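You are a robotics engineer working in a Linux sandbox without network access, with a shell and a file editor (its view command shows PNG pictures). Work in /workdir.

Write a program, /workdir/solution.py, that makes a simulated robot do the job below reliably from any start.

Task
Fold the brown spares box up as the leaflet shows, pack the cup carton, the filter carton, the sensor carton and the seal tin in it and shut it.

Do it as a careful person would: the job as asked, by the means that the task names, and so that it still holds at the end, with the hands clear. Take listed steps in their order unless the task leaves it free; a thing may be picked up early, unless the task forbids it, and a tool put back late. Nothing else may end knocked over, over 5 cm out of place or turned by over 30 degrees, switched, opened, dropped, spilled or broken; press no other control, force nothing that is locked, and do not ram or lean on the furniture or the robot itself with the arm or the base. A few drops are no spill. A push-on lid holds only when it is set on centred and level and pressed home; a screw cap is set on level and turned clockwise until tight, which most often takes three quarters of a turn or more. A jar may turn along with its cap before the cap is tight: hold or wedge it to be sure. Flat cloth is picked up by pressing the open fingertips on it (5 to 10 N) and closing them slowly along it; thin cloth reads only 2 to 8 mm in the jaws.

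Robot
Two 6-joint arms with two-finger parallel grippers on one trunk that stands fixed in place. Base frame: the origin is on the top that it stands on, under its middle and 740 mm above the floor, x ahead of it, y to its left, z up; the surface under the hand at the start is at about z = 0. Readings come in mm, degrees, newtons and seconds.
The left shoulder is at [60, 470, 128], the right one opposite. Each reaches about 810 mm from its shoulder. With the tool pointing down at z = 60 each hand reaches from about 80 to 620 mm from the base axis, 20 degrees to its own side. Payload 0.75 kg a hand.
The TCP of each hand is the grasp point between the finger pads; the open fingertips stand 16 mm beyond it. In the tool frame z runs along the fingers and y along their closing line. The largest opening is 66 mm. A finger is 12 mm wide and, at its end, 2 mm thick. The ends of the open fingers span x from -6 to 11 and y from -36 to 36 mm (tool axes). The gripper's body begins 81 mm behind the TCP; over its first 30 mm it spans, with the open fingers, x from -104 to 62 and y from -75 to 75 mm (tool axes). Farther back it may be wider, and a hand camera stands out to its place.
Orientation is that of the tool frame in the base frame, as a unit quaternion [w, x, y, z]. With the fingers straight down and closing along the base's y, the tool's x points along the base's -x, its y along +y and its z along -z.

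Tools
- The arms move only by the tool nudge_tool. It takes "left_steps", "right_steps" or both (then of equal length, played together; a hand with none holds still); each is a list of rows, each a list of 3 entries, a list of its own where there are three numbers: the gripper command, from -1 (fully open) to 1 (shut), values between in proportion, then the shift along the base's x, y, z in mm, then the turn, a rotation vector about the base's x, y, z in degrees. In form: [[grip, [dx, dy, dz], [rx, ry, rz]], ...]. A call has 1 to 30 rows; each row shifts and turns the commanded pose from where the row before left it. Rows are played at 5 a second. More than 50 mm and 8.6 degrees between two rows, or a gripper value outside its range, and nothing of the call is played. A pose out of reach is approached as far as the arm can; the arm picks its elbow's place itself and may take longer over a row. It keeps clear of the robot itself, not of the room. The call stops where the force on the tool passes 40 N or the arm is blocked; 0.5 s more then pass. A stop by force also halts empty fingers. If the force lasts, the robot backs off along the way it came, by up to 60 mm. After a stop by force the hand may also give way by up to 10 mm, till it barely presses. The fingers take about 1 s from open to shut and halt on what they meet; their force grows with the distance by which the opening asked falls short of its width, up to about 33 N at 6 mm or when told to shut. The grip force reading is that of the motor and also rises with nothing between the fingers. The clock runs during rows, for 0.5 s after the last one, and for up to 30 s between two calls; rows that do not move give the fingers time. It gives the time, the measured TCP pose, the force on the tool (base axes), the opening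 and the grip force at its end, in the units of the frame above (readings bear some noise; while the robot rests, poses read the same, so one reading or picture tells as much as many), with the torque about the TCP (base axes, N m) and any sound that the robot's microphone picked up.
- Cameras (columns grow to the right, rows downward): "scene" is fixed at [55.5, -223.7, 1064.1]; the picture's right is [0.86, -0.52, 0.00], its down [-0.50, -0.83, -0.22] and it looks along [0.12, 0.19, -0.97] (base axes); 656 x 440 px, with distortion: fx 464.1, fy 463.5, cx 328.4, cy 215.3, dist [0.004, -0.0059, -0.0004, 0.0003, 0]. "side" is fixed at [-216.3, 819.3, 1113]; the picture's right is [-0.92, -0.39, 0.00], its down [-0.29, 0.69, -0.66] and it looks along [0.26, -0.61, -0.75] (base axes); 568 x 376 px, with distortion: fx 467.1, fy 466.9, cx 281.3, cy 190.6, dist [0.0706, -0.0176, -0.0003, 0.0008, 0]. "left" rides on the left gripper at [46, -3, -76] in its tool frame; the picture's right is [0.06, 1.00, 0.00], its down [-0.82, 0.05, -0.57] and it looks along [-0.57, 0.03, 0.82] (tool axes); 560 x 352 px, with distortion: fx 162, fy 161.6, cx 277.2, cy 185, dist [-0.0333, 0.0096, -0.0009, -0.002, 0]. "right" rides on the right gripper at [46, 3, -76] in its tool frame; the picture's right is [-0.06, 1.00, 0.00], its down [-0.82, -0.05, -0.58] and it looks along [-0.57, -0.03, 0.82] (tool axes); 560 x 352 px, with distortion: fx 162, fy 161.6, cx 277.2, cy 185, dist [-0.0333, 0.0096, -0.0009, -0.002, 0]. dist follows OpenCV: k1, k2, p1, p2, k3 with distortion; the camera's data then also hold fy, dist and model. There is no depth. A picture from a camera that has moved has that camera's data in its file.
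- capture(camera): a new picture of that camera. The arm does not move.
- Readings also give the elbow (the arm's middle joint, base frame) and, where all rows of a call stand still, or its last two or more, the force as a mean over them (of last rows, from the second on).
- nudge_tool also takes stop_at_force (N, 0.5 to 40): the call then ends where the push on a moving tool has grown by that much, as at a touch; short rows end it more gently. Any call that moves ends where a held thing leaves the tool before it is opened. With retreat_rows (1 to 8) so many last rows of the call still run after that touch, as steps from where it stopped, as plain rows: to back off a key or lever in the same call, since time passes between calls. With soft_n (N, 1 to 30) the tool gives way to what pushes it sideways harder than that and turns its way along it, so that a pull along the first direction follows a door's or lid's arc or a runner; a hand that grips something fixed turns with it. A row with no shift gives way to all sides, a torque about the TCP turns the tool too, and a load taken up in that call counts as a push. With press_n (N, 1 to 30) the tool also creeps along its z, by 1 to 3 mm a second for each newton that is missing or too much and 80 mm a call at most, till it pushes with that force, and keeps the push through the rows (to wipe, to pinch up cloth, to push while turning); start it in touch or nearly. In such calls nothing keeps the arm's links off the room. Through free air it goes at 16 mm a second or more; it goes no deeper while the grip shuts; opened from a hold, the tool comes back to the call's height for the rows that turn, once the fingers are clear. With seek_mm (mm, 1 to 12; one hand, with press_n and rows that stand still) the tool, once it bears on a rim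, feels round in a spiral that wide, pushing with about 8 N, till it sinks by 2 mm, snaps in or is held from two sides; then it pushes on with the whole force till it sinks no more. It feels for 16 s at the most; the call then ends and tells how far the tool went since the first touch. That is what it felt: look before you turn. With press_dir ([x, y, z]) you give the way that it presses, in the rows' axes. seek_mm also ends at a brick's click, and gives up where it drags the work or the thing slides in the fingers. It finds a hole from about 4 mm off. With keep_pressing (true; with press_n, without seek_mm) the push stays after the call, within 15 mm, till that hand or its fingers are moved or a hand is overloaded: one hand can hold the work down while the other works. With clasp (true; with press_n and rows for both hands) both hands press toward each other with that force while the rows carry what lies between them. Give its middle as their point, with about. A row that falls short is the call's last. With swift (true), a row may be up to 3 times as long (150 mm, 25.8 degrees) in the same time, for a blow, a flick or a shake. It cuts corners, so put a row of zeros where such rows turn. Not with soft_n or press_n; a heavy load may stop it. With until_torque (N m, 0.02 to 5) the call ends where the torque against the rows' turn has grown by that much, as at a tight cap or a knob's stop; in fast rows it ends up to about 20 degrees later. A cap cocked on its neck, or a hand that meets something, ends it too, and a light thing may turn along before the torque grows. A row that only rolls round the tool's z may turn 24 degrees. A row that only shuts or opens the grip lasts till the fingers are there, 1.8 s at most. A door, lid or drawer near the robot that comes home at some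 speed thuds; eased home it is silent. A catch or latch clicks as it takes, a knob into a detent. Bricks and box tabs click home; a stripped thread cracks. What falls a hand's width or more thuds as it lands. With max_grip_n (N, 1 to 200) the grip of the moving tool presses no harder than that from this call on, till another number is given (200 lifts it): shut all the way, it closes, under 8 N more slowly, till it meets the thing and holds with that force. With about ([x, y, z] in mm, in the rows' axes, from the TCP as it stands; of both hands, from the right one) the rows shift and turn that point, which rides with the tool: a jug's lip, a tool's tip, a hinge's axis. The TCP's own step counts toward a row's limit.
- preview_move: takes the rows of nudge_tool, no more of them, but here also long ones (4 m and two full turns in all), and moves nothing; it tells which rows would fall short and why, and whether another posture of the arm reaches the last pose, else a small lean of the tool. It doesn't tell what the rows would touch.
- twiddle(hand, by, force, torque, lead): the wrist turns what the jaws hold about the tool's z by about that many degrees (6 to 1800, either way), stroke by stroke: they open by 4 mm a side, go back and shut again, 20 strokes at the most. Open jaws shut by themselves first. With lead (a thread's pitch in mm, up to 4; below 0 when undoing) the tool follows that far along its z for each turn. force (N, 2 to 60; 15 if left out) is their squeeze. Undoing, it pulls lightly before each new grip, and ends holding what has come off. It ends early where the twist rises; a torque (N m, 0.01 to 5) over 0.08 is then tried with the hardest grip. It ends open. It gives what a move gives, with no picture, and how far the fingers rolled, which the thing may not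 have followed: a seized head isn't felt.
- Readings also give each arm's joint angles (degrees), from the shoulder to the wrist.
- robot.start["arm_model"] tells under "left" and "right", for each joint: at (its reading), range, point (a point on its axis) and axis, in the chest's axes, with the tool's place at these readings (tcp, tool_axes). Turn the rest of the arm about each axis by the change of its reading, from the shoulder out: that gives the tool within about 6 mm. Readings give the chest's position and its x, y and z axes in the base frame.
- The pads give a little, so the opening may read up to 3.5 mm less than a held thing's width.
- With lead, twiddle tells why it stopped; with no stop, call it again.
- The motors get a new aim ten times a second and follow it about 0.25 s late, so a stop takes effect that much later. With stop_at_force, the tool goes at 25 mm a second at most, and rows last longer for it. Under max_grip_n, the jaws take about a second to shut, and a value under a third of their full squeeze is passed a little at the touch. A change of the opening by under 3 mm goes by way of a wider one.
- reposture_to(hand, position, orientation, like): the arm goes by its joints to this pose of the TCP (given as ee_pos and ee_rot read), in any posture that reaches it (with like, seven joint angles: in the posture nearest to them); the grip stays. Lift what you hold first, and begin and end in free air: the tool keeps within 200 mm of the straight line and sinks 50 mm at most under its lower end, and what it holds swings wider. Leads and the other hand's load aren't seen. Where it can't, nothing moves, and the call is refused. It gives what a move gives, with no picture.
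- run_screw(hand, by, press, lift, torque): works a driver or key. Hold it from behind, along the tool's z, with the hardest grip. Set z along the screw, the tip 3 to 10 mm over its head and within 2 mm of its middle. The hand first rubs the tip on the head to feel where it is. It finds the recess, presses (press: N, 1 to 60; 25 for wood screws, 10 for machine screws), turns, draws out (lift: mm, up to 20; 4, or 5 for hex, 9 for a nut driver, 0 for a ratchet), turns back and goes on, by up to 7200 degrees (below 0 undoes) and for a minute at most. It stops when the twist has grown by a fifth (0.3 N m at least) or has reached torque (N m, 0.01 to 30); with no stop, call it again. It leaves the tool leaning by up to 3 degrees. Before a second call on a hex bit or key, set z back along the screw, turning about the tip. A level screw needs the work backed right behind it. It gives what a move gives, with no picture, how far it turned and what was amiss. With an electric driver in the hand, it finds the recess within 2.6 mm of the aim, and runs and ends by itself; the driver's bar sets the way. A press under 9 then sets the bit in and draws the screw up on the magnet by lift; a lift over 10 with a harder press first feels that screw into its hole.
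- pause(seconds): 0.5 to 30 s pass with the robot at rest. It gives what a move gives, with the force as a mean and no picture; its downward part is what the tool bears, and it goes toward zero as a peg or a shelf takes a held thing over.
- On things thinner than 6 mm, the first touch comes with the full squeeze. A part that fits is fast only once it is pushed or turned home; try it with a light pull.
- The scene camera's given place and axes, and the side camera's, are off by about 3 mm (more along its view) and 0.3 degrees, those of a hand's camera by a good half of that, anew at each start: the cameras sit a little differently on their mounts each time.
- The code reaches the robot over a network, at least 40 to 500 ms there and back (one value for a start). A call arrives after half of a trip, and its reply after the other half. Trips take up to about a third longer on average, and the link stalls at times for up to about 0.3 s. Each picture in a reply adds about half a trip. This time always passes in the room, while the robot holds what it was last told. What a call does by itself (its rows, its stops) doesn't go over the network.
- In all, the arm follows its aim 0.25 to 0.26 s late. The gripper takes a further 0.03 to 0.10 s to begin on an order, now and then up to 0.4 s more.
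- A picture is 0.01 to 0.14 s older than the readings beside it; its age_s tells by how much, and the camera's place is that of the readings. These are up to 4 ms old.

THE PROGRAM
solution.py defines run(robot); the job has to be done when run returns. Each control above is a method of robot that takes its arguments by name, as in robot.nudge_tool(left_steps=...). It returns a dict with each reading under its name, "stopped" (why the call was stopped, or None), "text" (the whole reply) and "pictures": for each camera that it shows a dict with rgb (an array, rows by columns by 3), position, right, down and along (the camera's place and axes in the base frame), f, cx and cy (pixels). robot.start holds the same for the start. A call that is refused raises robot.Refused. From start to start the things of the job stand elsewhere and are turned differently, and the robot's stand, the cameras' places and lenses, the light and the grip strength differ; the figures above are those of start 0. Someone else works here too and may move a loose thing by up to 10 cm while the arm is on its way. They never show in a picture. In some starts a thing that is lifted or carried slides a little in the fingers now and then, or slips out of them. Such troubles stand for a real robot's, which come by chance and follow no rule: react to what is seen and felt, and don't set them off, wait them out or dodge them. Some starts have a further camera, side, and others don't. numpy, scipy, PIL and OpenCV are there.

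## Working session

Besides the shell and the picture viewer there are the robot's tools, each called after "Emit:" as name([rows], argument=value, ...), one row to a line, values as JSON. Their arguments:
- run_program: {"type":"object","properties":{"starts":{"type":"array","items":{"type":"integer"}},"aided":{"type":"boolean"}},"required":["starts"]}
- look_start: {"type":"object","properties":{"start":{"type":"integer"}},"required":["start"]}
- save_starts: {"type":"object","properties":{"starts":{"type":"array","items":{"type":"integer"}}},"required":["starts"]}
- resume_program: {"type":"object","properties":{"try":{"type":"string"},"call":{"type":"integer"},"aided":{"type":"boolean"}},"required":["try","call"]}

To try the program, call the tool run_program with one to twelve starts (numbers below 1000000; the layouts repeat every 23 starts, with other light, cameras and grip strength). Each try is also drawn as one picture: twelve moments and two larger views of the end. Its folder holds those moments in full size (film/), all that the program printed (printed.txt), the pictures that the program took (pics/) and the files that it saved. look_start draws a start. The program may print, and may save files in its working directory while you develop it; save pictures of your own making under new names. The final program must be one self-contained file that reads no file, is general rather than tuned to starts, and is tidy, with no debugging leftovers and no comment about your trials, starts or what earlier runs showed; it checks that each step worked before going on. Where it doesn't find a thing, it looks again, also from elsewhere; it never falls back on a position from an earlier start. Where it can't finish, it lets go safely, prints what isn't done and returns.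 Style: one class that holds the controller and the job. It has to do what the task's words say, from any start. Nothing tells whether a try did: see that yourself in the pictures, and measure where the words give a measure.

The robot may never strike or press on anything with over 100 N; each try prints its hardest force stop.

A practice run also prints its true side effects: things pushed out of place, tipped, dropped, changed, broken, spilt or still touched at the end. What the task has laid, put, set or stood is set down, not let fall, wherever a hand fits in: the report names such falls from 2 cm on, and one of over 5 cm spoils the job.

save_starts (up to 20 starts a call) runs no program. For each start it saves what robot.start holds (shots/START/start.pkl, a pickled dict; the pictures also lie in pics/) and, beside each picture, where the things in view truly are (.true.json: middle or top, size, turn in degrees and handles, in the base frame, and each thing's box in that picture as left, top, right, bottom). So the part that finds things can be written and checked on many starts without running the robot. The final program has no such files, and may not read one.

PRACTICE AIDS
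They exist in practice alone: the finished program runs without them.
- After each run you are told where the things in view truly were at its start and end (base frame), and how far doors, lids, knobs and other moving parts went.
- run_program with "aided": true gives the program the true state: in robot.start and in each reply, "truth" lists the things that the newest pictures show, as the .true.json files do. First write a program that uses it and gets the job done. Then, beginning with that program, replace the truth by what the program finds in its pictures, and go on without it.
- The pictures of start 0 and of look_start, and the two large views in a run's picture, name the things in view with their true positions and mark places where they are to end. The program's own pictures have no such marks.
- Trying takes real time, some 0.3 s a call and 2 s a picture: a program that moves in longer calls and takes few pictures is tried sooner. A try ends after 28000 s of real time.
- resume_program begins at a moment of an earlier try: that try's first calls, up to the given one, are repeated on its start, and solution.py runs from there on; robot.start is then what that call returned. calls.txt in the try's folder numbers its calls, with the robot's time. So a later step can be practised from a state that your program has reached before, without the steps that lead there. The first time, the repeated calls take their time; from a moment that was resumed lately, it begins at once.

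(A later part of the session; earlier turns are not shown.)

```bash
cd /workdir; cat src/c_see.py src/d_room.py
```

```text
    # ------------------------------------------------------------------ pictures

    def view_of(self, name, picture):
        """A picture with its camera's data, in the working frame."""
        rgb, cx, dist = picture["rgb"], picture["cx"], np.array(picture.get("dist", np.zeros(5)), float)
        position = np.array(picture["position"], float)
        rotation = Rotation.from_matrix(np.array([picture["right"], picture["down"], picture["along"]]).T).as_matrix()
        if self.mirrored:
            rgb, cx, dist = rgb[:, ::-1], rgb.shape[1] - 1 - cx, dist * [1, 1, 1, -1, 1]
            position, rotation = MIRROR @ position, MIRROR @ rotation @ np.diag([-1.0, 1.0, 1.0])
        view = {"name": name, "dist": dist, "position": position, "rotation": rotation, "jolt": np.zeros(6),
                "focus": np.array([picture["f"], picture.get("fy", picture["f"])]), "middle": np.array([cx, picture["cy"]]),
                "joints": dict(self.joints)}
        if name in HANDS:
            tcp, axes = self.chain(name, self.joints[name])[:2]
            view.update(position=axes.T @ (position - tcp), rotation=axes.T @ rotation)
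        rgb = cv2.GaussianBlur(np.ascontiguousarray(rgb, np.float32), (0, 0), 0.6)
        rgb = rgb * self.gain(view, rgb)
        light = rgb.mean(2)
        red, green = (rgb[..., 0] - rgb[..., 1]) / (light + 20.0), (rgb[..., 1] - rgb[..., 2]) / (light + 20.0)
        brown = red + 0.3 * green
        card = 1.0 * ((brown > 0.16) & (light > 40.0)) - 1.0 * ((brown < 0.12) & (light > 115.0))
        view.update(rgb=rgb, light=light, red=red, green=green, brown=brown, card=card)
        return view

    def gain(self, view, rgb):
        """Gains that give the table its usual colour, from the first picture of this camera that shows enough of it."""
        name = self.real(view["name"])
        if name not in self.gains:
            pixels = self.project(view, self.camera(view), np.array(list(product(range(0, 340, 8), range(-400, 400, 8), [0.0]))))
            colours = np.stack([self.sample(rgb[..., band], pixels, 0.0) for band in range(3)], 1)
            colours = colours[colours.mean(1) > max(70.0, 0.7 * np.percentile(colours.mean(1), 95))]
            if len(colours) < 300:
                return 1.0
            order = np.argsort(colours[:, 0] / colours[:, 1])
            self.gains[name] = TABLE / np.median(colours[order[len(order) // 20:len(order) // 4]], 0)
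        return self.gains[name]

    def capture(self, name):
        return self.view_of(name, self.robot.capture(camera=self.real(name))["pictures"][self.real(name)])

    def camera(self, view, state=None):
        """True place and axes of the camera that took a picture."""
        state = self.state if state is None else state
        name = view["name"]
        error = state[SLOT[name]][-6:]
        position, rotation = view["position"] + error[:3], turn(error[3:]) @ view["rotation"]
        if name in HANDS:
            tcp, axes = self.tool(name, view["joints"][name], state)
            position, rotation = tcp + axes @ position, axes @ rotation
        return position + view["jolt"][:3], turn(view["jolt"][3:]) @ rotation

    @staticmethod
    def project(view, camera, points):
        """Pixels of points; NaN for points far outside the field of view."""
        local = (points - camera[0]) @ camera[1]
        depth = np.where(local[..., 2] > 5.0, local[..., 2], np.nan)
        x, y = local[..., 0] / depth, local[..., 1] / depth
        k, r2 = view["dist"], x * x + y * y
        scale = 1.0 + k[0] * np.minimum(r2, 5.0) + k[1] * np.minimum(r2, 5.0) ** 2
        return np.stack([x * scale + 2 * k[2] * x * y + k[3] * (r2 + 2 * x * x),
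                         y * scale + k[2] * (r2 + 2 * y * y) + 2 * k[3] * x * y], -1) * view["focus"] + view["middle"]

    @staticmethod
    def sample(image, pixels, outside=np.nan):
        pixels = np.nan_to_num(pixels, nan=-9.0)
        return map_coordinates(image, [pixels[..., 1], pixels[..., 0]], order=1, cval=outside)

    # ------------------------------------------------------------------ the model of the box

    @staticmethod
    def outline(name):
        _, a, b, rest = PANELS[name]
        return np.array([a, b] + rest)

    def edge_points(self):
        """Points along every panel's outline: panel, place on the blank, outward direction."""
        panel, points, normals = [], [], []
        for index, name in enumerate(PANELS):
            corners = self.outline(name)
            for a, b in zip(corners, np.roll(corners, -1, 0)):
                length = np.linalg.norm(b - a)
                if length > 12.0:
                    along = (b - a) / length
                    for distance in np.linspace(3.0, length - 3.0, int(length / 4.5)):
                        panel.append(index)
                        points.append([*(a + along * distance), CARD / 2])
                        normals.append([along[1], -along[0], 0.0])
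        return np.array(panel), np.array(points), np.array(normals)

    def frames(self, state=None, local=False):
        """For each panel the shift and rotation that take its points on the blank to where they are."""
        state = self.state if state is None else state
        frames = {"floor": (np.zeros(3), np.eye(3)) if local else self.box_pose(state)}
        for name in CREASES:
            parent, a, b, _ = PANELS[name]
            pivot = np.array([*a, CARD / 2])
            fold = turn(unit([b[0] - a[0], b[1] - a[1], 0.0]) * state[SLOT[name][0]])
            shift, rotation = frames[parent]
            frames[name] = (shift + rotation @ (pivot - fold @ pivot), rotation @ fold)
        return frames

    def hits(self, frames, eye, targets):
        """Per panel and sight line, how far along the line from the eye to the target it is met (inf if not)."""
        reach = np.full((len(PANELS), len(targets)), np.inf)
        for index, name in enumerate(PANELS):
            shift, rotation = frames[name]
            start, lines = (eye - shift) @ rotation, (targets - eye) @ rotation
            corners = self.outline(name)
            sides = np.roll(corners, -1, 0) - corners
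            normals = np.stack([sides[:, 1], -sides[:, 0]], 1)
            slopes = np.concatenate([lines[:, :2] @ normals.T, lines[:, 2:], -lines[:, 2:]], 1)
            gaps = np.concatenate([((corners - start[:2]) * normals).sum(1), [CARD - start[2], start[2]]])
            cuts = gaps / np.where(np.abs(slopes) < 1e-9, 1e-9, slopes)
            enter = np.where(slopes <= -1e-9, cuts, 0.0).max(1)
            leave = np.where(slopes > -1e-9, cuts, np.inf).min(1)
            reach[index] = np.where(enter < leave, enter, np.inf)
        return reach

    def placed(self, frames):
        """The edge points where they now are, and the rotation of the panel of each."""
        panel, points, _ = self.edges
        shifts, rotations = (np.array([frames[name][part] for name in PANELS])[panel] for part in (0, 1))
        return shifts + np.einsum("nij,nj->ni", rotations, points), rotations

    def silhouette(self, view, state):
        """The pixels of a picture that the box should cover."""
        points, rotations = self.placed(self.frames(state))
        pixels = self.project(view, self.camera(view, state), points[:, None] + rotations[:, None, :, 2] * [[-CARD / 2], [CARD / 2]])
        mask = np.zeros(view["light"].shape, np.uint8)
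        for index in range(len(PANELS)):
            mine = pixels[(self.edges[0] == index)[:, None] & np.isfinite(pixels[..., 0])]
            if len(mine) > 2:
                cv2.fillConvexPoly(mask, cv2.convexHull(np.int32(4 * np.clip(mine, -4000, 4000))), 1, shift=2)
        return mask > 0

    def seen_edges(self, view, state):
        """The model's edge points that a camera sees, with their pixels, outward directions and what lies behind."""
        camera, frames = self.camera(view, state), self.frames(state)
        panel, (points, rotations) = self.edges[0], self.placed(frames)
        normals, faces = np.einsum("nij,nj->ni", rotations, self.edges[2]), rotations[:, :, 2]
        along = np.cross(faces, normals)
        across = unit(np.cross(along, points - camera[0]))
        across *= np.sign((across * normals).sum(1))[:, None]
        points = points + faces * (CARD / 2 * np.sign((across * faces).sum(1)))[:, None]
        pixels = self.project(view, camera, points)
        height, width = view["light"].shape
        keep = np.all((pixels > 2) & (pixels < [width - 3, height - 3]), 1)
        panel, points, along, across, pixels = panel[keep], points[keep], along[keep], across[keep], pixels[keep]
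        grain = np.linalg.norm(points - camera[0], axis=1)[:, None] / view["focus"][0]
        behind = self.hits(frames, camera[0], points + across * np.maximum(2.0 * grain, 1.5)).min(0)
        tangent = unit(self.project(view, camera, points + along) - pixels)
        outward = np.stack([tangent[:, 1], -tangent[:, 0]], 1)
        outward *= np.sign(((self.project(view, camera, points + across) - pixels) * outward).sum(1))[:, None]
        return {"panel": panel, "points": points, "pixels": pixels, "outward": outward, "behind": behind,
                "camera": camera, "frames": frames}

    def edge_offsets(self, view, edges, radius):
        """How far out along its normal the card truly ends at each edge point, and whether that was seen."""
        steps = np.arange(-radius - 1.5, radius + 1.6, 0.5)
        lines = edges["pixels"][:, None] + steps[None, :, None] * edges["outward"][:, None]
        brown, light = self.sample(view["brown"], lines), self.sample(view["light"], lines, 0.0)
        drop = np.nan_to_num(brown[:, :-6] - brown[:, 6:])
        drop[np.minimum(light[:, :-6], light[:, 6:]) < 62.0] = 0.0
        best = drop.argmax(1)
        found = (drop.max(1) > 0.08) & (best > 0) & (best < drop.shape[1] - 1) & np.isinf(edges["behind"])
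        best, rows = np.clip(best, 1, drop.shape[1] - 2), np.arange(len(best))
        a, b, c = drop[rows, best - 1], drop[rows, best], drop[rows, best + 1]
        return steps[3:-3][best] + 0.25 * (a - c) / np.minimum(a - 2 * b + c, -1e-6), found

    def edge_slopes(self, view, edges, state):
        """Change of each edge point's pixel along its normal with the state, and with a jolt of the camera."""
        camera, points, frames = edges["camera"], edges["points"], edges["frames"]
        slope = np.stack([((self.project(view, camera, points + 0.1 * axis) - edges["pixels"]) * edges["outward"]).sum(1)
                          for axis in np.eye(3)], 1) / 0.1
        by_camera = -np.concatenate([slope, np.radians(np.cross(points - camera[0], slope))], 1)
        by_state = np.zeros((len(points), len(state)))
        for index in SLOT[view["name"]]:
            moved = self.camera(view, state + 0.01 * (np.arange(len(state)) == index))
            by_state[:, index] = by_camera @ np.concatenate([moved[0] - camera[0], turn_of(moved[1] @ camera[1].T)]) / 0.01
        by_state[:, SLOT["box"][:2]] = slope[:, :2]
        by_state[:, SLOT["box"][2]] = np.radians(np.cross(points - frames["floor"][0], slope))[:, 2]
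        for index, name in enumerate(PANELS):
            mine = edges["panel"] == index
            while name != "floor":
                parent, a, b, _ = PANELS[name]
                shift, rotation = frames[name]
                lever = np.cross(points[mine] - shift - rotation @ [*a, CARD / 2], slope[mine])
                by_state[mine, SLOT[name][0]] = np.radians(lever @ rotation @ unit([b[0] - a[0], b[1] - a[1], 0.0]))
                name = parent
        return by_state, by_camera

    def fit(self, views, radii=(8, 5, 3, 2)):
        """Fits the state to the card's edges in these pictures, looking for them within so many pixels."""
        size = len(self.state)
        total = size + 6 * len(views)
        prior = np.zeros((total, total))
        prior[:size, :size] = np.linalg.inv(self.cover)
        jolts = [[0.7] * 3 + [0.15] * 3 if view["name"] in HANDS else [0.5] * 3 + [0.02] * 3 for view in views]
        prior[size:, size:] = np.diag(1.0 / np.ravel(jolts) ** 2)
        change = np.zeros(total)
        for radius in radii:
            slopes, offsets = [], []
            state = self.state + change[:size]
            for index, view in enumerate(views):
                view["jolt"] = change[size + 6 * index:size + 6 * index + 6]
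                edges = self.seen_edges(view, state)
                offset, found = self.edge_offsets(view, edges, radius)
                by_state, by_camera = self.edge_slopes(view, edges, state)
                slope = np.zeros((len(offset), total))
                slope[:, :size], slope[:, size + 6 * index:size + 6 * index + 6] = by_state, by_camera
                slopes.append(slope[found])
                offsets.append(offset[found])
            slope, offset = np.nan_to_num(np.concatenate(slopes)), np.concatenate(offsets)
            step, noise = np.zeros(total), max(1.0, radius / 2.5)
            for scale in (3.0, 2.0, 1.5, 1.0, 1.0, 1.0):
                weight = 1.0 / (1.0 + ((offset - slope @ step) / (scale * noise)) ** 2) ** 2 / (1.3 * noise) ** 2
                information = prior + slope.T @ (slope * weight[:, None])
                step = np.linalg.solve(information, slope.T @ (weight * offset) - prior @ change)
            change += step
        self.state = self.state + change[:size]
        self.cover = np.linalg.inv(information)[:size, :size]

    def loosen(self, **spreads):
        """Allows for things having moved."""
        for name, spread in spreads.items():
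            slot = SLOT[name]
            self.cover[slot, slot] += np.square(spread)

    def mismatch(self, views):
        """The share of the box's silhouette in which the pictures show something else."""
        covered = np.concatenate([view["card"][self.silhouette(view, self.state)] for view in views])
        return ((covered < 0).sum() + 1) / ((covered != 0).sum() + 1)

    def measure(self, views, name):
        """Tries a crease at all angles. Gives whether one of them suits the pictures much better than the assumed one."""
        shift, rotation = self.frames()[name]
        middle = shift + rotation @ [*PANELS[name][1], 0.0] / 2 + rotation @ [*PANELS[name][2], 0.0] / 2
        grains = [max(np.linalg.norm(self.camera(view)[0] - middle), 120.0) / view["focus"][0] for view in views]

        def area(angle):
            state = self.shaped({name: angle})
            return sum(view["card"][self.silhouette(view, state)].sum() * grain ** 2 for view, grain in zip(views, grains))

        best = max(np.arange(0.0, 112.0, 3.0), key=area)
        better = abs(best - self.angle(name)) > 4.0 and area(best) > area(self.angle(name)) + 250.0 * len(views)
        if better:
            self.assume({name: best})
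        return better

    def look(self, *hands, doubtful=()):
        """Fits the estimate to new pictures; the doubtful creases may stand at any angle. Gives how far the box has moved."""
        fixed = [self.capture(name) for name in (self.fixed if doubtful or not hands else self.fixed[:1])]
        views = fixed + [self.capture(hand) for hand in hands]
        self.loosen(box=[4.0, 4.0, 1.5], **{hand: WANDER for hand in hands},
                    **{name: [6.0 if name in doubtful else 1.5] for name in CREASES if name in doubtful or self.angle(name) > 5.0})
        start, cover = self.state.copy(), self.cover

        def refit(angles, pose):
            self.state, self.cover = start.copy(), cover
            self.assume({**angles, "box": pose})
            self.fit(views)

        self.fit(views)
        for _ in range(2):
            if any([self.measure(views, name) for name in doubtful]):
                refit({name: self.angle(name) for name in doubtful}, start[SLOT["box"]])
        mismatch, kept = self.mismatch(fixed), (self.state, self.cover)
        if mismatch > 0.07:
            refit({name: self.angle(name) for name in doubtful}, self.find_box(fixed)[1])
            if self.mismatch(fixed) > 0.8 * mismatch:
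                self.state, self.cover = kept
        return self.offset(self.state[SLOT["box"]], start[SLOT["box"]])

    @staticmethod
    def offset(pose, other):
        """How far the corners of the box lie apart in two poses, roughly."""
        return np.hypot(np.linalg.norm(pose[:2] - other[:2]), 2.5 * (pose[2] - other[2]))

    # ------------------------------------------------------------------ room to move

    def balls(self, hand, q, opening):
        """Middles and radii of balls that enclose a hand and its arm, the fingers' first."""
        position, rotation = self.tool(hand, q)
        shoulder, elbow, wrist = self.chain(hand, q)[2][1:4]
        fingers = [(FINGER + [0, opening / 2, 0, 0]) * [1, side, 1, 1] for side in (1, -1)]
        own = np.vstack(fingers + [PALM])
        crank = shoulder + about(2, SIGN[hand] * q[0]) @ about(1, q[1]) @ [0.0, 0.0, 300.0]
        links = np.vstack([np.linspace(wrist, elbow, 7)[1:], np.linspace(crank, shoulder, 5)[:-1]])
        return np.vstack([position + own[:, :3] @ rotation.T, links]), np.concatenate([own[:, 3], np.full(len(links), 36.0)])

    @staticmethod
    def apart(one, other):
        """Least distance between two sets of balls."""
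        return (cdist(one[0], other[0]) - one[1][:, None] - other[1]).min()

    def off_card(self, balls, frames, but=()):
        """Least distance of balls from the panels of the box."""
        least = np.inf
        for name, (shift, rotation) in frames.items():
            if name not in but:
                local, corners = (balls[0] - shift) @ rotation, self.outline(name)
                sides = np.roll(corners, -1, 0) - corners
                beside = ((local[:, None, :2] - corners) * unit(sides[:, ::-1] * [1, -1])).sum(2).max(1)
                above = np.abs(local[:, 2] - CARD / 2) - CARD / 2
                least = min(least, (np.hypot(np.maximum(beside, 0.0), np.maximum(above, 0.0)) - balls[1]).min())
        return least

    def off_room(self, balls):
        """Least distance of an arm's balls from the wall, the camera's pole, the leaflet and, but for the fingers, the table and the spares."""
        middles, radii = balls
        pole = np.hypot(middles[:, 0], middles[:, 1])
        gaps = [590.0 + middles[:, 1], pole - 22.0,
                np.hypot(np.maximum(pole - 48.0, 0.0), np.maximum(middles[:, 2] - 35.0, 0.0))]
        if self.leaflet is not None:
            local = (middles - self.leaflet[0]) @ self.leaflet[1]
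            gaps.append(np.linalg.norm(local - np.clip(local, [-210.0, 0.0, -200.0], [210.0, 305.0, 0.0]), axis=1))
        below = [middles[:, 2]] + [np.hypot(np.maximum(np.linalg.norm(middles[:, :2] - middle, axis=1) - 32.0, 0.0),
                                            np.maximum(middles[:, 2] - 26.0, 0.0)) for middle, _ in self.spares.values()]
        return min((np.min(gaps, 0) - radii).min(), (np.min(below, 0) - radii)[2 * len(FINGER):].min())

    def posture(self, hand, stop, anyway=False, near=UPRIGHT):
        """Joint readings for a stop; where it is out of reach None, unless they are wanted anyway."""
        position, rotation = self.place(*stop[:4])
        q = self.solve(hand, position, rotation, near)
        return q if anyway or self.within_reach(q) and np.linalg.norm(self.tool(hand, q)[0] - position) < 0.5 else None

    def swept(self, hand, stops):
        """The arm's balls at each of these stops, or None where they cannot be reached one from the other."""
        swept, q = [], None
        for stop in stops:
            before, q = q, self.posture(hand, stop, near=UPRIGHT if q is None else q)
            if q is None or before is not None and np.abs(q - before).max() > 2.5:
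                return None
            swept.append(self.balls(hand, q, stop.opening))
        return swept

    def travel(self, hand, q, opening=None):
        """Takes an arm to these joint readings by the shortest of a few ways that is clear of everything."""
        opening = self.grip[hand] if opening is None else opening
        other, frames = self.balls(OTHER[hand], self.joints[OTHER[hand]], self.width[OTHER[hand]]), self.frames()

        def room(posture):
            balls = self.balls(hand, posture, opening)
            return min(self.apart(balls, other), self.off_room(balls), self.off_card(balls, frames), balls[0][:, 2].min())

        def moved(posture, back, shift):
            position, rotation = self.chain(hand, posture)[:2]
            return self.inverse(hand, position - back * rotation[:, 2] + shift, rotation, posture)

        start, chance = self.goal[hand], np.random.default_rng(0)
        ways = [[]] + [[moved(start, a, [0, 0, b]), moved(q, c, [0, 0, d])] for a, b, c, d in (
            (0, 40, 0, 40), (0, 0, 80, 0), (80, 0, 0, 0), (0, 90, 0, 0), (0, 0, 0, 90), (60, 0, 80, 0), (0, 90, 0, 90), (0, 150, 0, 150))]
        for count in range(150):
            ends = [moved(end, chance.uniform(0, 120), chance.uniform([-70, -70, 0], [70, 70, 120])) for end in (start, q)]
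            middle = np.append(REST[:3], ends[count % 2][3:]) + chance.normal(0.0, 0.15, 6)
            ways.append([ends[0], middle, ends[1]] if count % 3 == 2 else ends)
        wanted, best = min(18.0, room(start) - 1.0, room(q) - 1.0), (-np.inf, None)
        for way in filter(lambda way: all(map(self.within_reach, way)), ways):
            legs, least = list(zip([start] + way, way + [q])), np.inf
            for posture in chance.permutation([a + (b - a) * share for a, b in legs for share in
                                               np.linspace(0.0, 1.0, int(np.abs(b - a) @ [22, 22, 22, 8, 8, 5]) + 2)]):
                least = min(least, room(posture))
                if least <= best[0]:
                    break
            best = max(best, (least, legs), key=lambda entry: entry[0])
            if least >= wanted:
                break
        if best[0] < min(room(start) - 1.0, -3.0):
            raise Trouble(f"no clear way for the {self.real(hand)} arm")
        self.pushing[hand] = np.zeros(3)
        self.play({hand: [(posture, opening, np.zeros(3)) for a, b in best[1] for posture in self.swing(hand, a, b)]}, True)

    # ------------------------------------------------------------------ holding the box down

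    def let_go(self, hand):
        """Takes a hand off the card that it holds down."""
        if hand in self.holding:
            stop = self.holding.pop(hand)
            stop = stop._replace(point=self.fingertip(hand))
            self.move(hand, [stop, stop._replace(point=stop.point + [0.0, 0.0, 8.0])], 4.0)
            self.move(hand, [stop._replace(point=stop.point + [0.0, 0.0, 8.0] - 55.0 * stop.rotation[:, 2])], 25.0, True)

    def release(self, hand, opening=30.0):
        """Opens the fingers where they are and draws them back."""
        stop = self.here(hand, opening)
        self.move(hand, [stop, stop], max_grip_n=200)
        self.move(hand, [stop._replace(point=stop.point - 55.0 * stop.rotation[:, 2])], 20.0, True)

    def withdraw(self, hand, waist=52.0):
        self.let_go(hand)
        self.travel(hand, np.array([np.radians(waist), *REST[1:5], np.clip(self.goal[hand][5], -1.6, 1.6)]))

    def off_shapes(self, balls, shapes):
        """Least distance of an arm, but for its fingertips, from the walls of the box in each of these shapes."""
        keep = np.arange(len(balls[1])) % len(FINGER) + np.arange(len(balls[1])) // (2 * len(FINGER)) * 9 > 0
        return min(self.off_card((balls[0][keep], balls[1][keep]), self.frames(self.shaped(shape)), ("floor",)) for shape in shapes)

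    def homeward(self, hand, spot, tilt, swing, roll):
        """Orientation of a tool over a spot whose body leans toward the arm's foot, or by the swing to one side of it."""
        origin, yaw = self.box_pose()
        home = yaw.T @ ([60.0, -470.0 * SIGN[hand], 0.0] - origin)
        bearing = np.degrees(np.arctan2(home[1] - spot[1], home[0] - spot[0]))
        return turn([0, 0, bearing + swing]) @ turn([0, tilt, 0]) @ turn([0, 0, roll - swing]) @ turn([180, 0, 0])

    def holds(self, hand, spots, shapes):
        """Ways in which a hand can press on one of these spots with its shut fingers: (stop, balls, room)."""
        found = []
        for spot, tilt, swing, roll in product(spots, (15, 25, 35), (0, -40, 40), (0, -45, 45, -90, 90, -135, 135)):
            stop = Stop(np.array([*spot, CARD + 0.1 * tilt]), self.homeward(hand, spot, tilt, swing, roll), 0, 0.0)
            swept = self.swept(hand, [stop._replace(point=stop.point - 60.0 * stop.rotation[:, 2]), stop])
            if swept:
                found.append((stop, swept[1], min(*map(self.off_room, swept), self.off_shapes(swept[1], shapes))))
        return found

    def choose(self, hand, plans, spots, shapes):
        """The key of the first plan with ample room, else of that with the most, and the other hand's hold for it if it needs a new one."""
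        helper, options = OTHER[hand], []
        for key, plan in plans.items():
            swept = self.swept(hand, plan)
            if swept:
                room = min(*map(self.off_room, swept), 3.0 * self.off_card(swept[0], self.frames()))
                options.append((key, tuple(map(np.concatenate, zip(*swept))), room))

        def best(holds):
            return max(((min(room, hold_room, self.apart(balls, hold_balls), 20.0) - 0.2 * rank, key, stop)
                        for rank, (key, balls, room) in enumerate(options) for stop, hold_balls, hold_room in holds),
                       key=lambda entry: entry[0], default=(-np.inf, None, None))

        room, key, stop = best([(None, self.balls(helper, self.joints[helper], self.width[helper]), np.inf)])
        if spots and not (helper in self.holding and room > 8.0 and cdist([self.fingertip(helper)[:2]], spots).min() < 12.0):
            room, key, stop = best(self.holds(helper, spots, shapes))
        self.log("choose", hand, np.round(room), key, stop and stop.point[:2])
        if room < -5.0:
            raise Trouble(f"the {self.real(hand)} hand has no room for its work")
        return key, stop

    def hold(self, hand, stop, force=22.0):
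        """Presses the card down with the shut fingers and stays there."""
        self.let_go(hand)
        self.travel(hand, self.posture(hand, stop._replace(point=stop.point - 60.0 * stop.rotation[:, 2]), True), 0.0)
        self.move(hand, [stop._replace(point=stop.point + [0.0, 0.0, 8.0])], 20.0)
        self.move(hand, [stop, stop._replace(push=(0.0, 0.0, -force))], 4.0)
        self.holding[hand] = stop

    def prepare(self, hand, plan, options=((1,), (-1,)), spots=(), shapes=({},)):
        """Picks among a plan's options, has the other hand hold the card down at one of the spots, goes to
        the plan's start and looks from there. Gives the plan's stops for what it saw."""
        option, hold = self.choose(hand, {option: plan(*option) for option in options}, spots, shapes)
        if hold:
            self.withdraw(hand)
            self.hold(OTHER[hand], hold)
        self.let_go(hand)
        first = plan(*option)[0]
        self.travel(hand, self.posture(hand, first, True), first.opening)
        if self.look(hand) > 25.0:
            raise Trouble("the box has moved")
        return plan(*option)

    def check_grip(self, hand, what, width=CARD):
        """Makes sure that the jaws hold something of this width."""
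        if not max(width - 4.5, 0.6) < self.width[hand] < width + 4.0:
            raise Trouble(f"the {self.real(hand)} hand does not hold the {what}")
```

```bash
cd /workdir; cat src/d_zseat.py src/e_fold.py
```

```text
    # ------------------------------------------------------------------ getting ready

    def begin(self):
        """Finds out which way the blank lies, and takes over the arms where they stand."""
        pictures = self.robot.start["pictures"]
        share, pose = self.find_box([self.view_of(name, pictures[name]) for name in self.fixed])
        self.mirrored = bool(np.cos(np.radians(pose[2])) < 0.0)
        self.read(self.robot.start)
        views = [self.view_of(name, pictures[name]) for name in self.fixed]
        self.assume({"box": self.find_box(views)[1]})
        self.find_leaflet(views[:1])
        for hand in HANDS:
            self.reposture(hand, self.joints[hand] - np.radians([0.0, 2.0, 0.0, 0.0, 0.0, 0.0]))
        self.park()
        views = [self.capture(name) for name in self.fixed]
        share, pose = self.find_box(views)
        if share < 0.4 or abs(pose[2]) > 90.0:
            raise Trouble("the flat blank is not to be seen")
        self.assume({"box": pose})
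        self.fit(views)
        self.survey(views)

    def park(self):
        """Swings both arms aside, the one that is farther in first."""
        for hand in sorted(HANDS, key=lambda hand: -self.goal[hand][0]):
            self.withdraw(hand, 20.0)

    def survey(self, views):
        """Finds the leaflet and the spares in the fixed cameras' pictures."""
        self.find_leaflet(views[:1])
        for name in SPARES:
            share, middle, yaw = self.find_spare(name, views, np.array([170.0, -170.0]), 320.0)
            if share > 0.35:
                self.spares[name] = (middle, yaw)

    def calibrate(self, hand):
        """Looks at the blank from a few postures, to learn where the hand truly is for its readings."""
        views = []
        for u, tilt, roll in ((0.0, 25, 75), (50.0, 8, 0), (20.0, 20, -75), (20.0, 30, 20)):
            spot = (u, 20.0 - 80.0 * SIGN[hand])
            stop = Stop(np.array([*spot, 125.0]), self.homeward(hand, spot, tilt, 0, roll), 0, OPENING)
            swept = self.swept(hand, [stop])
            if swept and self.off_room(swept[0]) > 25.0 and len(views) < 3:
                self.travel(hand, self.posture(hand, stop), OPENING)
                views.append(self.capture(hand))
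        self.withdraw(hand, 20.0)
        if not views or self.look() > 10.0:
            raise Trouble("the blank could not be looked at from near by")
        kept = (self.state, self.cover)
        self.fit(views, (30, 22, 15, 10, 6, 4, 3, 2))
        if self.mismatch(views) > 0.04:
            self.state, self.cover = kept
            raise Trouble(f"the {self.real(hand)} hand's pictures do not suit the blank")

    def seat(self, stage):
        """The pose near the best one for a stage of the work that leaves room to the pole, the leaflet and the tray."""
        best, yaws, sweep = SEATS[stage]
        corners = np.array([[*corner, 0.0] for name in PANELS for corner in self.outline(name)])
        if stage != "flat":
            corners = np.vstack([corners[(corners[:, 1] > 69.0) | (np.abs(corners[:, :2]) < [97.0, 72.0]).all(1)], *sweep])

        def cost(pose):
            points = corners @ about(2, np.radians(pose[2])).T + [*pose[:2], 0.0]
            gaps = [np.hypot(points[:, 0], points[:, 1]).min() - 50.0]
            gaps += [np.linalg.norm(points[:, :2] - middle, axis=1).min() - 55.0 for middle, _ in self.spares.values()]
            if self.leaflet is not None:
                local = (points - self.leaflet[0]) @ self.leaflet[1]
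                gaps.append(np.linalg.norm(local - np.clip(local, [-210.0, 0.0, -200.0], [210.0, 305.0, 0.0]), axis=1).min())
            return 6.0 * np.square(np.maximum(18.0 - np.array(gaps), 0.0)).sum() + self.offset(pose, np.array([*best, 0.0])) ** 2

        return min(map(np.array, product(np.arange(175.0, 221.0, 5.0), best[1] + np.arange(-15.0, 21.0, 5.0), yaws)), key=cost)

    def slide_blank(self, target):
        """Presses on the blank with both hands and slides it to a pose."""
        start, stops = self.state[SLOT["box"]].copy(), []
        for hand, spots in (("left", [(0.0, 150.0), (45.0, 135.0)]), ("right", [(0.0, -45.0), (40.0, -45.0)])):
            holds = self.holds(hand, spots, [{}])
            self.assume({"box": target})
            ends = [self.swept(hand, [stop, stop._replace(point=stop.point - 60.0 * stop.rotation[:, 2])]) for stop, _, _ in holds]
            self.assume({"box": start})
            rooms = [min(room, *map(self.off_room, end), 30.0) if end else -np.inf for (_, _, room), end in zip(holds, ends)]
            if max(rooms, default=-np.inf) < 0.0:
                raise Trouble("no room to slide the blank")
            stops.append(holds[int(np.argmax(rooms))][0])
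        for hand, stop in zip(HANDS, stops):
            self.hold(hand, stop, 10.0)
        for pose in np.linspace(start, target, int(self.offset(start, target) / 25.0) + 2)[1:]:
            before = [self.place(*stop[:4])[0] for stop in stops]
            self.assume({"box": pose})
            ways = [self.box_pose()[1].T @ unit(self.place(*stop[:4])[0] - old) for stop, old in zip(stops, before)]
            self.move_both(*[stop._replace(push=4.0 * way - [0.0, 0.0, 10.0]) for stop, way in zip(stops, ways)], 6.0)
        for hand in HANDS:
            self.let_go(hand)

    def draw_box(self, target):
        """Pinches the front wall and draws the box to a pose."""
        def plan(closing):
            pinch = Stop(np.array([0.0, -68.2, 28.0]), lean(0, 0, [0, closing, 0]), 0, 0.0)
            return [pinch._replace(point=pinch.point + [0.0, 0.0, 50.0], opening=34.0), pinch._replace(opening=34.0), pinch]

        self.withdraw("left")
        stops = self.prepare("right", plan)
        self.move("right", stops[1:2], 15.0, True)
        self.move("right", stops[2:] * 4)
        self.check_grip("right", "front wall", 10.0)
        self.assume({"box": target})
        self.move("right", stops[2:], 9.0)
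        self.settle("right", 2.0)
        self.release("right", 34.0)

    def seat_box(self, stage):
        """Brings the box to where the hands have room for a stage of the work."""
        target = self.seat(stage)
        for tolerance in (16.0, 12.0, 14.0):
            if self.offset(self.state[SLOT["box"]], target) < tolerance:
                return
            (self.draw_box if self.angle("inner") > 45.0 else self.slide_blank)(target)
            self.loosen(box=[8.0, 8.0, 4.0])
            self.look("right")
        if self.offset(self.state[SLOT["box"]], target) > 25.0:
            raise Trouble("the box does not slide into place")

    # ------------------------------------------------------------------ folding

    def angle(self, name):
        return float(self.state[SLOT[name][0]])

    def assume(self, angles):
        for name, angle in angles.items():
            self.state[SLOT[name]] = angle

    def shaped(self, angles):
        """The state with the creases at these angles."""
        state = self.state.copy()
        for crease, angle in angles.items():
            state[SLOT[crease]] = angle
        return state

    def carried(self, name, stop, angles):
        """A stop given on the flat blank, taken along by a panel when the creases stand at these angles."""
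        shift, rotation = self.frames(self.shaped(angles), local=True)[name]
        return stop._replace(point=shift + rotation @ stop.point, rotation=rotation @ stop.rotation,
                             push=rotation @ stop.push)

    def insist(self, hand, stop, most=16.0):
        """Leads the command on until the fingertip has got to a stop against the card's spring."""
        lead = np.zeros(3)
        for _ in range(3):
            short = stop.point - self.fingertip(hand, stop.finger)
            if np.linalg.norm(short) > 1.5:
                lead += 0.9 * short
                lead *= min(1.0, most / np.linalg.norm(lead))
                self.move(hand, [stop._replace(point=stop.point + lead)], 4.0)

    def start_side(self, sign):
        """Pinches a side's back ear across its width and rolls the side up with it."""
        name, s = "side" + sign, float(sign + "1")

        def plan(closing):
            above = Stop(np.array([123.8 * s, 95.0, 50.0]), lean(0, 0, [closing, 0, 0]), 0, 50.0)
            held = Stop(np.array([121.2 * s, 95.0, -0.5]), above.rotation, 0, 30.0)
            loose = Stop(np.array([124.0 * s, 95.0, 2.0]), above.rotation, 0, 52.0)
            return ([above] + [above._replace(point=above.point - [0, 0, z]) for z in (38.0, 52.0)]
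                    + [self.carried(name, held, {name: angle}) for angle in (0, 10, 20, 30, 40, 48, 55)]
                    + [self.carried(name, loose._replace(point=loose.point + [0, 0, z]), {name: 55}) for z in (0, 8, 30)])

        stops = self.prepare("left", plan, spots=[(-20.0 * s, -20.0), (0.0, -20.0), (0.0, -40.0)])
        self.move("left", stops[1:2], free=True)
        self.settle("left", 0.5)
        self.move("left", stops[2:3], 3.0)
        pinch = stops[3]._replace(point=stops[3].point - [0, 0, 1.5])
        self.move("left", [pinch._replace(opening=44.0)] + [pinch] * 4, 2.0, max_grip_n=12)
        self.check_grip("left", "ear", 42.3)
        self.move("left", stops[4:10], 5.0)
        self.wait(3)
        self.move("left", stops[10:], max_grip_n=200)
        self.assume({name: 27.0})
        self.look("left", doubtful=[name])
        if self.angle(name) < 14.0:
            raise Trouble("the side did not come up")

    def fold_side(self, sign):
        """Pushes a side far over the floor and holds it there, so that it springs back to upright."""
        name, s = "side" + sign, float(sign + "1")

        def plan(closing, v):
            def pushing(angle, lift=0.0):
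                edge = self.carried(name, Stop(np.array([(144.7 if angle < 82 else 134.7) * s, v, 0.0]), np.eye(3), 0, 0), {name: angle}).point
                below = min(10.0, edge[2] - 2.0) * (angle < 82) * np.array([0.14 * s, 0.0, 1.0])
                return Stop(edge - below + [0.0, 0.0, lift], lean(8 * s, 10, [closing, 0, 0]), closing * s,
                            np.interp(angle, [30, 90], [OPENING, 24.0]))
            first = pushing(np.clip(self.angle(name), 20.0, 75.0))
            first = first._replace(point=first.point + [6.0 * s, 0.0, 0.0])
            return ([first._replace(point=first.point + [0.0, 0.0, 45.0]), first]
                    + [pushing(angle) for angle in (45, 60, 75, 90, 105, 120, 133, 145) if angle > self.angle(name)]
                    + [pushing(angle) for angle in (125, 105, 85, 72)] + [pushing(72, 40.0)])

        if self.angle(name) < 14.0:
            self.start_side(sign)
        stops = self.prepare("left", plan, list(product((1, -1), (25.0, 45.0))), [(-20.0 * s, -20.0), (0.0, -20.0), (0.0, -40.0)])
        self.move("left", stops[1:2], 15.0, True)
        self.move("left", stops[2:-5], 5.0)
        self.insist("left", stops[-6])
        self.wait(6)
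        self.move("left", stops[-5:], 10.0)
        self.assume({name: 85.0})
        self.look("left", doubtful=[name])
        if self.angle(name) < 76.0:
            raise Trouble("the side does not stay up")

    def twist(self, hand, name, stops, rest):
        """Pinches a panel at the third stop, takes it round to the tenth, holds it there and lets it spring back."""
        self.move(hand, stops[1:2], 15.0, True)
        self.move(hand, stops[2:3] * 4)
        self.check_grip(hand, name.strip("+-"))
        self.move(hand, stops[3:10], 9.0)
        self.wait(6)
        self.check_grip(hand, name.strip("+-"))
        self.move(hand, stops[10:], 12.0)
        self.assume({name: rest})
        self.loosen(**{name: [4.0]})

    def fold_ear(self, end, sign):
        """Pinches an ear of an upright side from above and twists it well past square."""
        name, side = f"{end} ear{sign}", "side" + sign
        s, t = float(sign + "1"), 1.0 if end == "back" else -1.0
        hand = "left" if end == "back" else "right"

        def plan(closing, tilt):
            def at(angle, opening, out=0.0):
                rotation = aim([-s, -tilt * t, 0.0], np.array([0, 0, closing]))
                stop = Stop(np.array([(121.0 + out) * s, (100.5 - 10.0 * tilt) * t, 1.5]), rotation, 0, opening)
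                return self.carried(name, stop, {name: angle, side: 88.0})
            now = self.angle(name)
            return ([at(now, 30.0, 50.0), at(now, 30.0), at(now, 0.0)] + [at(angle, 0.0) for angle in np.linspace(now, 138, 8)[1:]]
                    + [at(110, 0.0), at(82, 0.0), at(82, 18.0), at(82, 18.0, 50.0)])

        spots = [(u * s, -v * t) for u in (-55.0, -25.0, 5.0) for v in (20.0, 50.0)]
        self.twist(hand, name, self.prepare(hand, plan, list(product((1, -1), (0.0, 0.2, 0.4))), spots), 79.0)

    @staticmethod
    def tipped(stop, pivot, angle):
        """A stop turned about a line across the box that lies on the table at this y."""
        rotation, pivot = turn([angle, 0.0, 0.0]), np.array([0.0, pivot, 0.0])
        return stop._replace(point=pivot + rotation @ (stop.point - pivot), rotation=rotation @ stop.rotation)

    def tip_box(self, hand, pivot, angle):
        """Pinches a side and tips the box by it. Gives the stops that set it down again and hold it there."""
        def plan(closing):
            pinch = Stop(np.array([96.5, 17.0, 23.0]), lean(0, -29 * SIGN[hand], [closing, 0, 0]), 0, 0.0)
            above = pinch._replace(point=pinch.point - 55.0 * pinch.rotation[:, 2], opening=30.0)
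            return [above, pinch._replace(opening=30.0), pinch, self.tipped(pinch, pivot, angle)]

        stops = self.prepare(hand, plan)
        self.move(hand, stops[1:2], 15.0, True)
        self.move(hand, stops[2:3] * 4)
        self.check_grip(hand, "side")
        self.move(hand, stops[3:], 8.0)
        self.check_grip(hand, "side")
        return [stops[2], stops[2]._replace(push=(0.0, 0.0, -18.0))]

    def front_plan(self, closing, u=50.0):
        """One finger lifts the front from below and rolls the inner wall over; the other then backs the front wall."""
        def at(front, over, reach, tilt, opening=None, push=(0.0, 0.0, 0.0), gap=0.0):
            inner = max(min(over / 2, 12.0), over - 96.0)
            angles = {"front": front, "rim": over - inner, "inner": inner}
            tip = self.carried("inner", Stop(np.array([u, -126.7 - reach, 0.0]), np.eye(3), 0, 0.0), angles).point
            if opening is None:
                opening = (tip[1] + 73.0 + gap) / np.cos(np.radians(tilt))
            return Stop(tip, lean(0, -tilt, [0, closing, 0]), closing, opening, push)

        under = Stop(np.array([u, -150.0, 7.0]), lean(0, -38, [0, closing, 0]), closing, 0.0)
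        rising = [at(front, 22, 45.3, 38, 0.0) for front in (22, 32, 42)]
        return ([under._replace(point=under.point + [0.0, -45.0, 40.0]), under._replace(point=under.point + [0.0, -15.0, 8.0]), under]
                + [stop._replace(point=stop.point + [0.0, 10.0, -24.0]) for stop in rising]
                + [at(55, 16, 24, 38, 0.0), at(70, 16, 31, 38, 20.0), at(84, 18, 36, 38, 50.0), at(89, 50, 37, 38, 64.0, (0, 2, -2)),
                   at(90, 85, 37, 36, None, (0, 3, -6)), at(90, 108, 37, 24, None, (0, 3, -8)),
                   at(89, 125, 37, 14, None, (0, -3, -9), 5.0), at(89, 142, 37, 6, None, (0, -6, -7), 4.0),
                   at(89, 155, 37, 0, None, (0, -6, -3), 2.0)])

    def fold_front(self):
        """Tips the blank up to get a finger under the front, then folds the front wall over the ears."""
        self.withdraw("left")
        stops = self.prepare("right", self.front_plan)
        down = self.tip_box("left", 292.0, -9.0)
        self.move("right", stops[1:3], 10.0, True)
        self.move("left", down, 6.0)
        self.move("right", stops[3:6], 6.0)
        self.assume({"front": 42.0, "rim": 11.0, "inner": 10.0, "side+": 89.0})
        self.look("right", doubtful=["front"])
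        if self.angle("front") < 25.0:
            raise Trouble("the finger did not get under the front")
        for stop in stops[6:]:
            self.move("right", [stop], 6.0)
        self.assume({"front": 89.5, "rim": 90.0, "inner": 65.0, "side-": 89.0, "front ear+": 90.0, "front ear-": 90.0})
        self.lock_front(stops[0].finger)
        self.release("left")
        self.withdraw("left")
        self.release("right", 24.0)
        self.loosen(box=[6.0, 6.0, 3.0])
        self.look("right")

    def lock_front(self, closing):
        """Squeezes the inner wall against the front wall and rocks it, till its tabs drop into the floor."""
        clicks, outer = self.clicks, self.fingertip("right", -closing)
        pinch = Stop(np.array([outer[0], outer[1], 19.0]), lean(0, 0, [0, closing, 0]), -closing, 24.0)
        self.move("right", [pinch, pinch._replace(opening=16.0)], 5.0)
        pinch = Stop(pinch.point + [0.0, 8.0, 0.0], pinch.rotation, 0, 0.0)
        self.move("right", [pinch] * 4)
        for tilt, push in [(-12, 8.0), (0, -3.0), (8, -5.0)] * 4:
            if self.clicks == clicks:
                point = np.array([outer[0], self.fingertip("right")[1], 19.0])
                self.move("right", [Stop(point, lean(0, tilt, [0, closing, 0]), 0, 0.0, (0.0, 0.0, push))] * 3, 4.0)
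        if self.clicks == clicks:
            raise Trouble("the tabs of the inner wall did not click")
        self.move("right", [Stop(self.fingertip("right"), pinch.rotation, 0, 0.0)], 6.0)
        self.assume({"rim": 82.0, "inner": 97.5})
```

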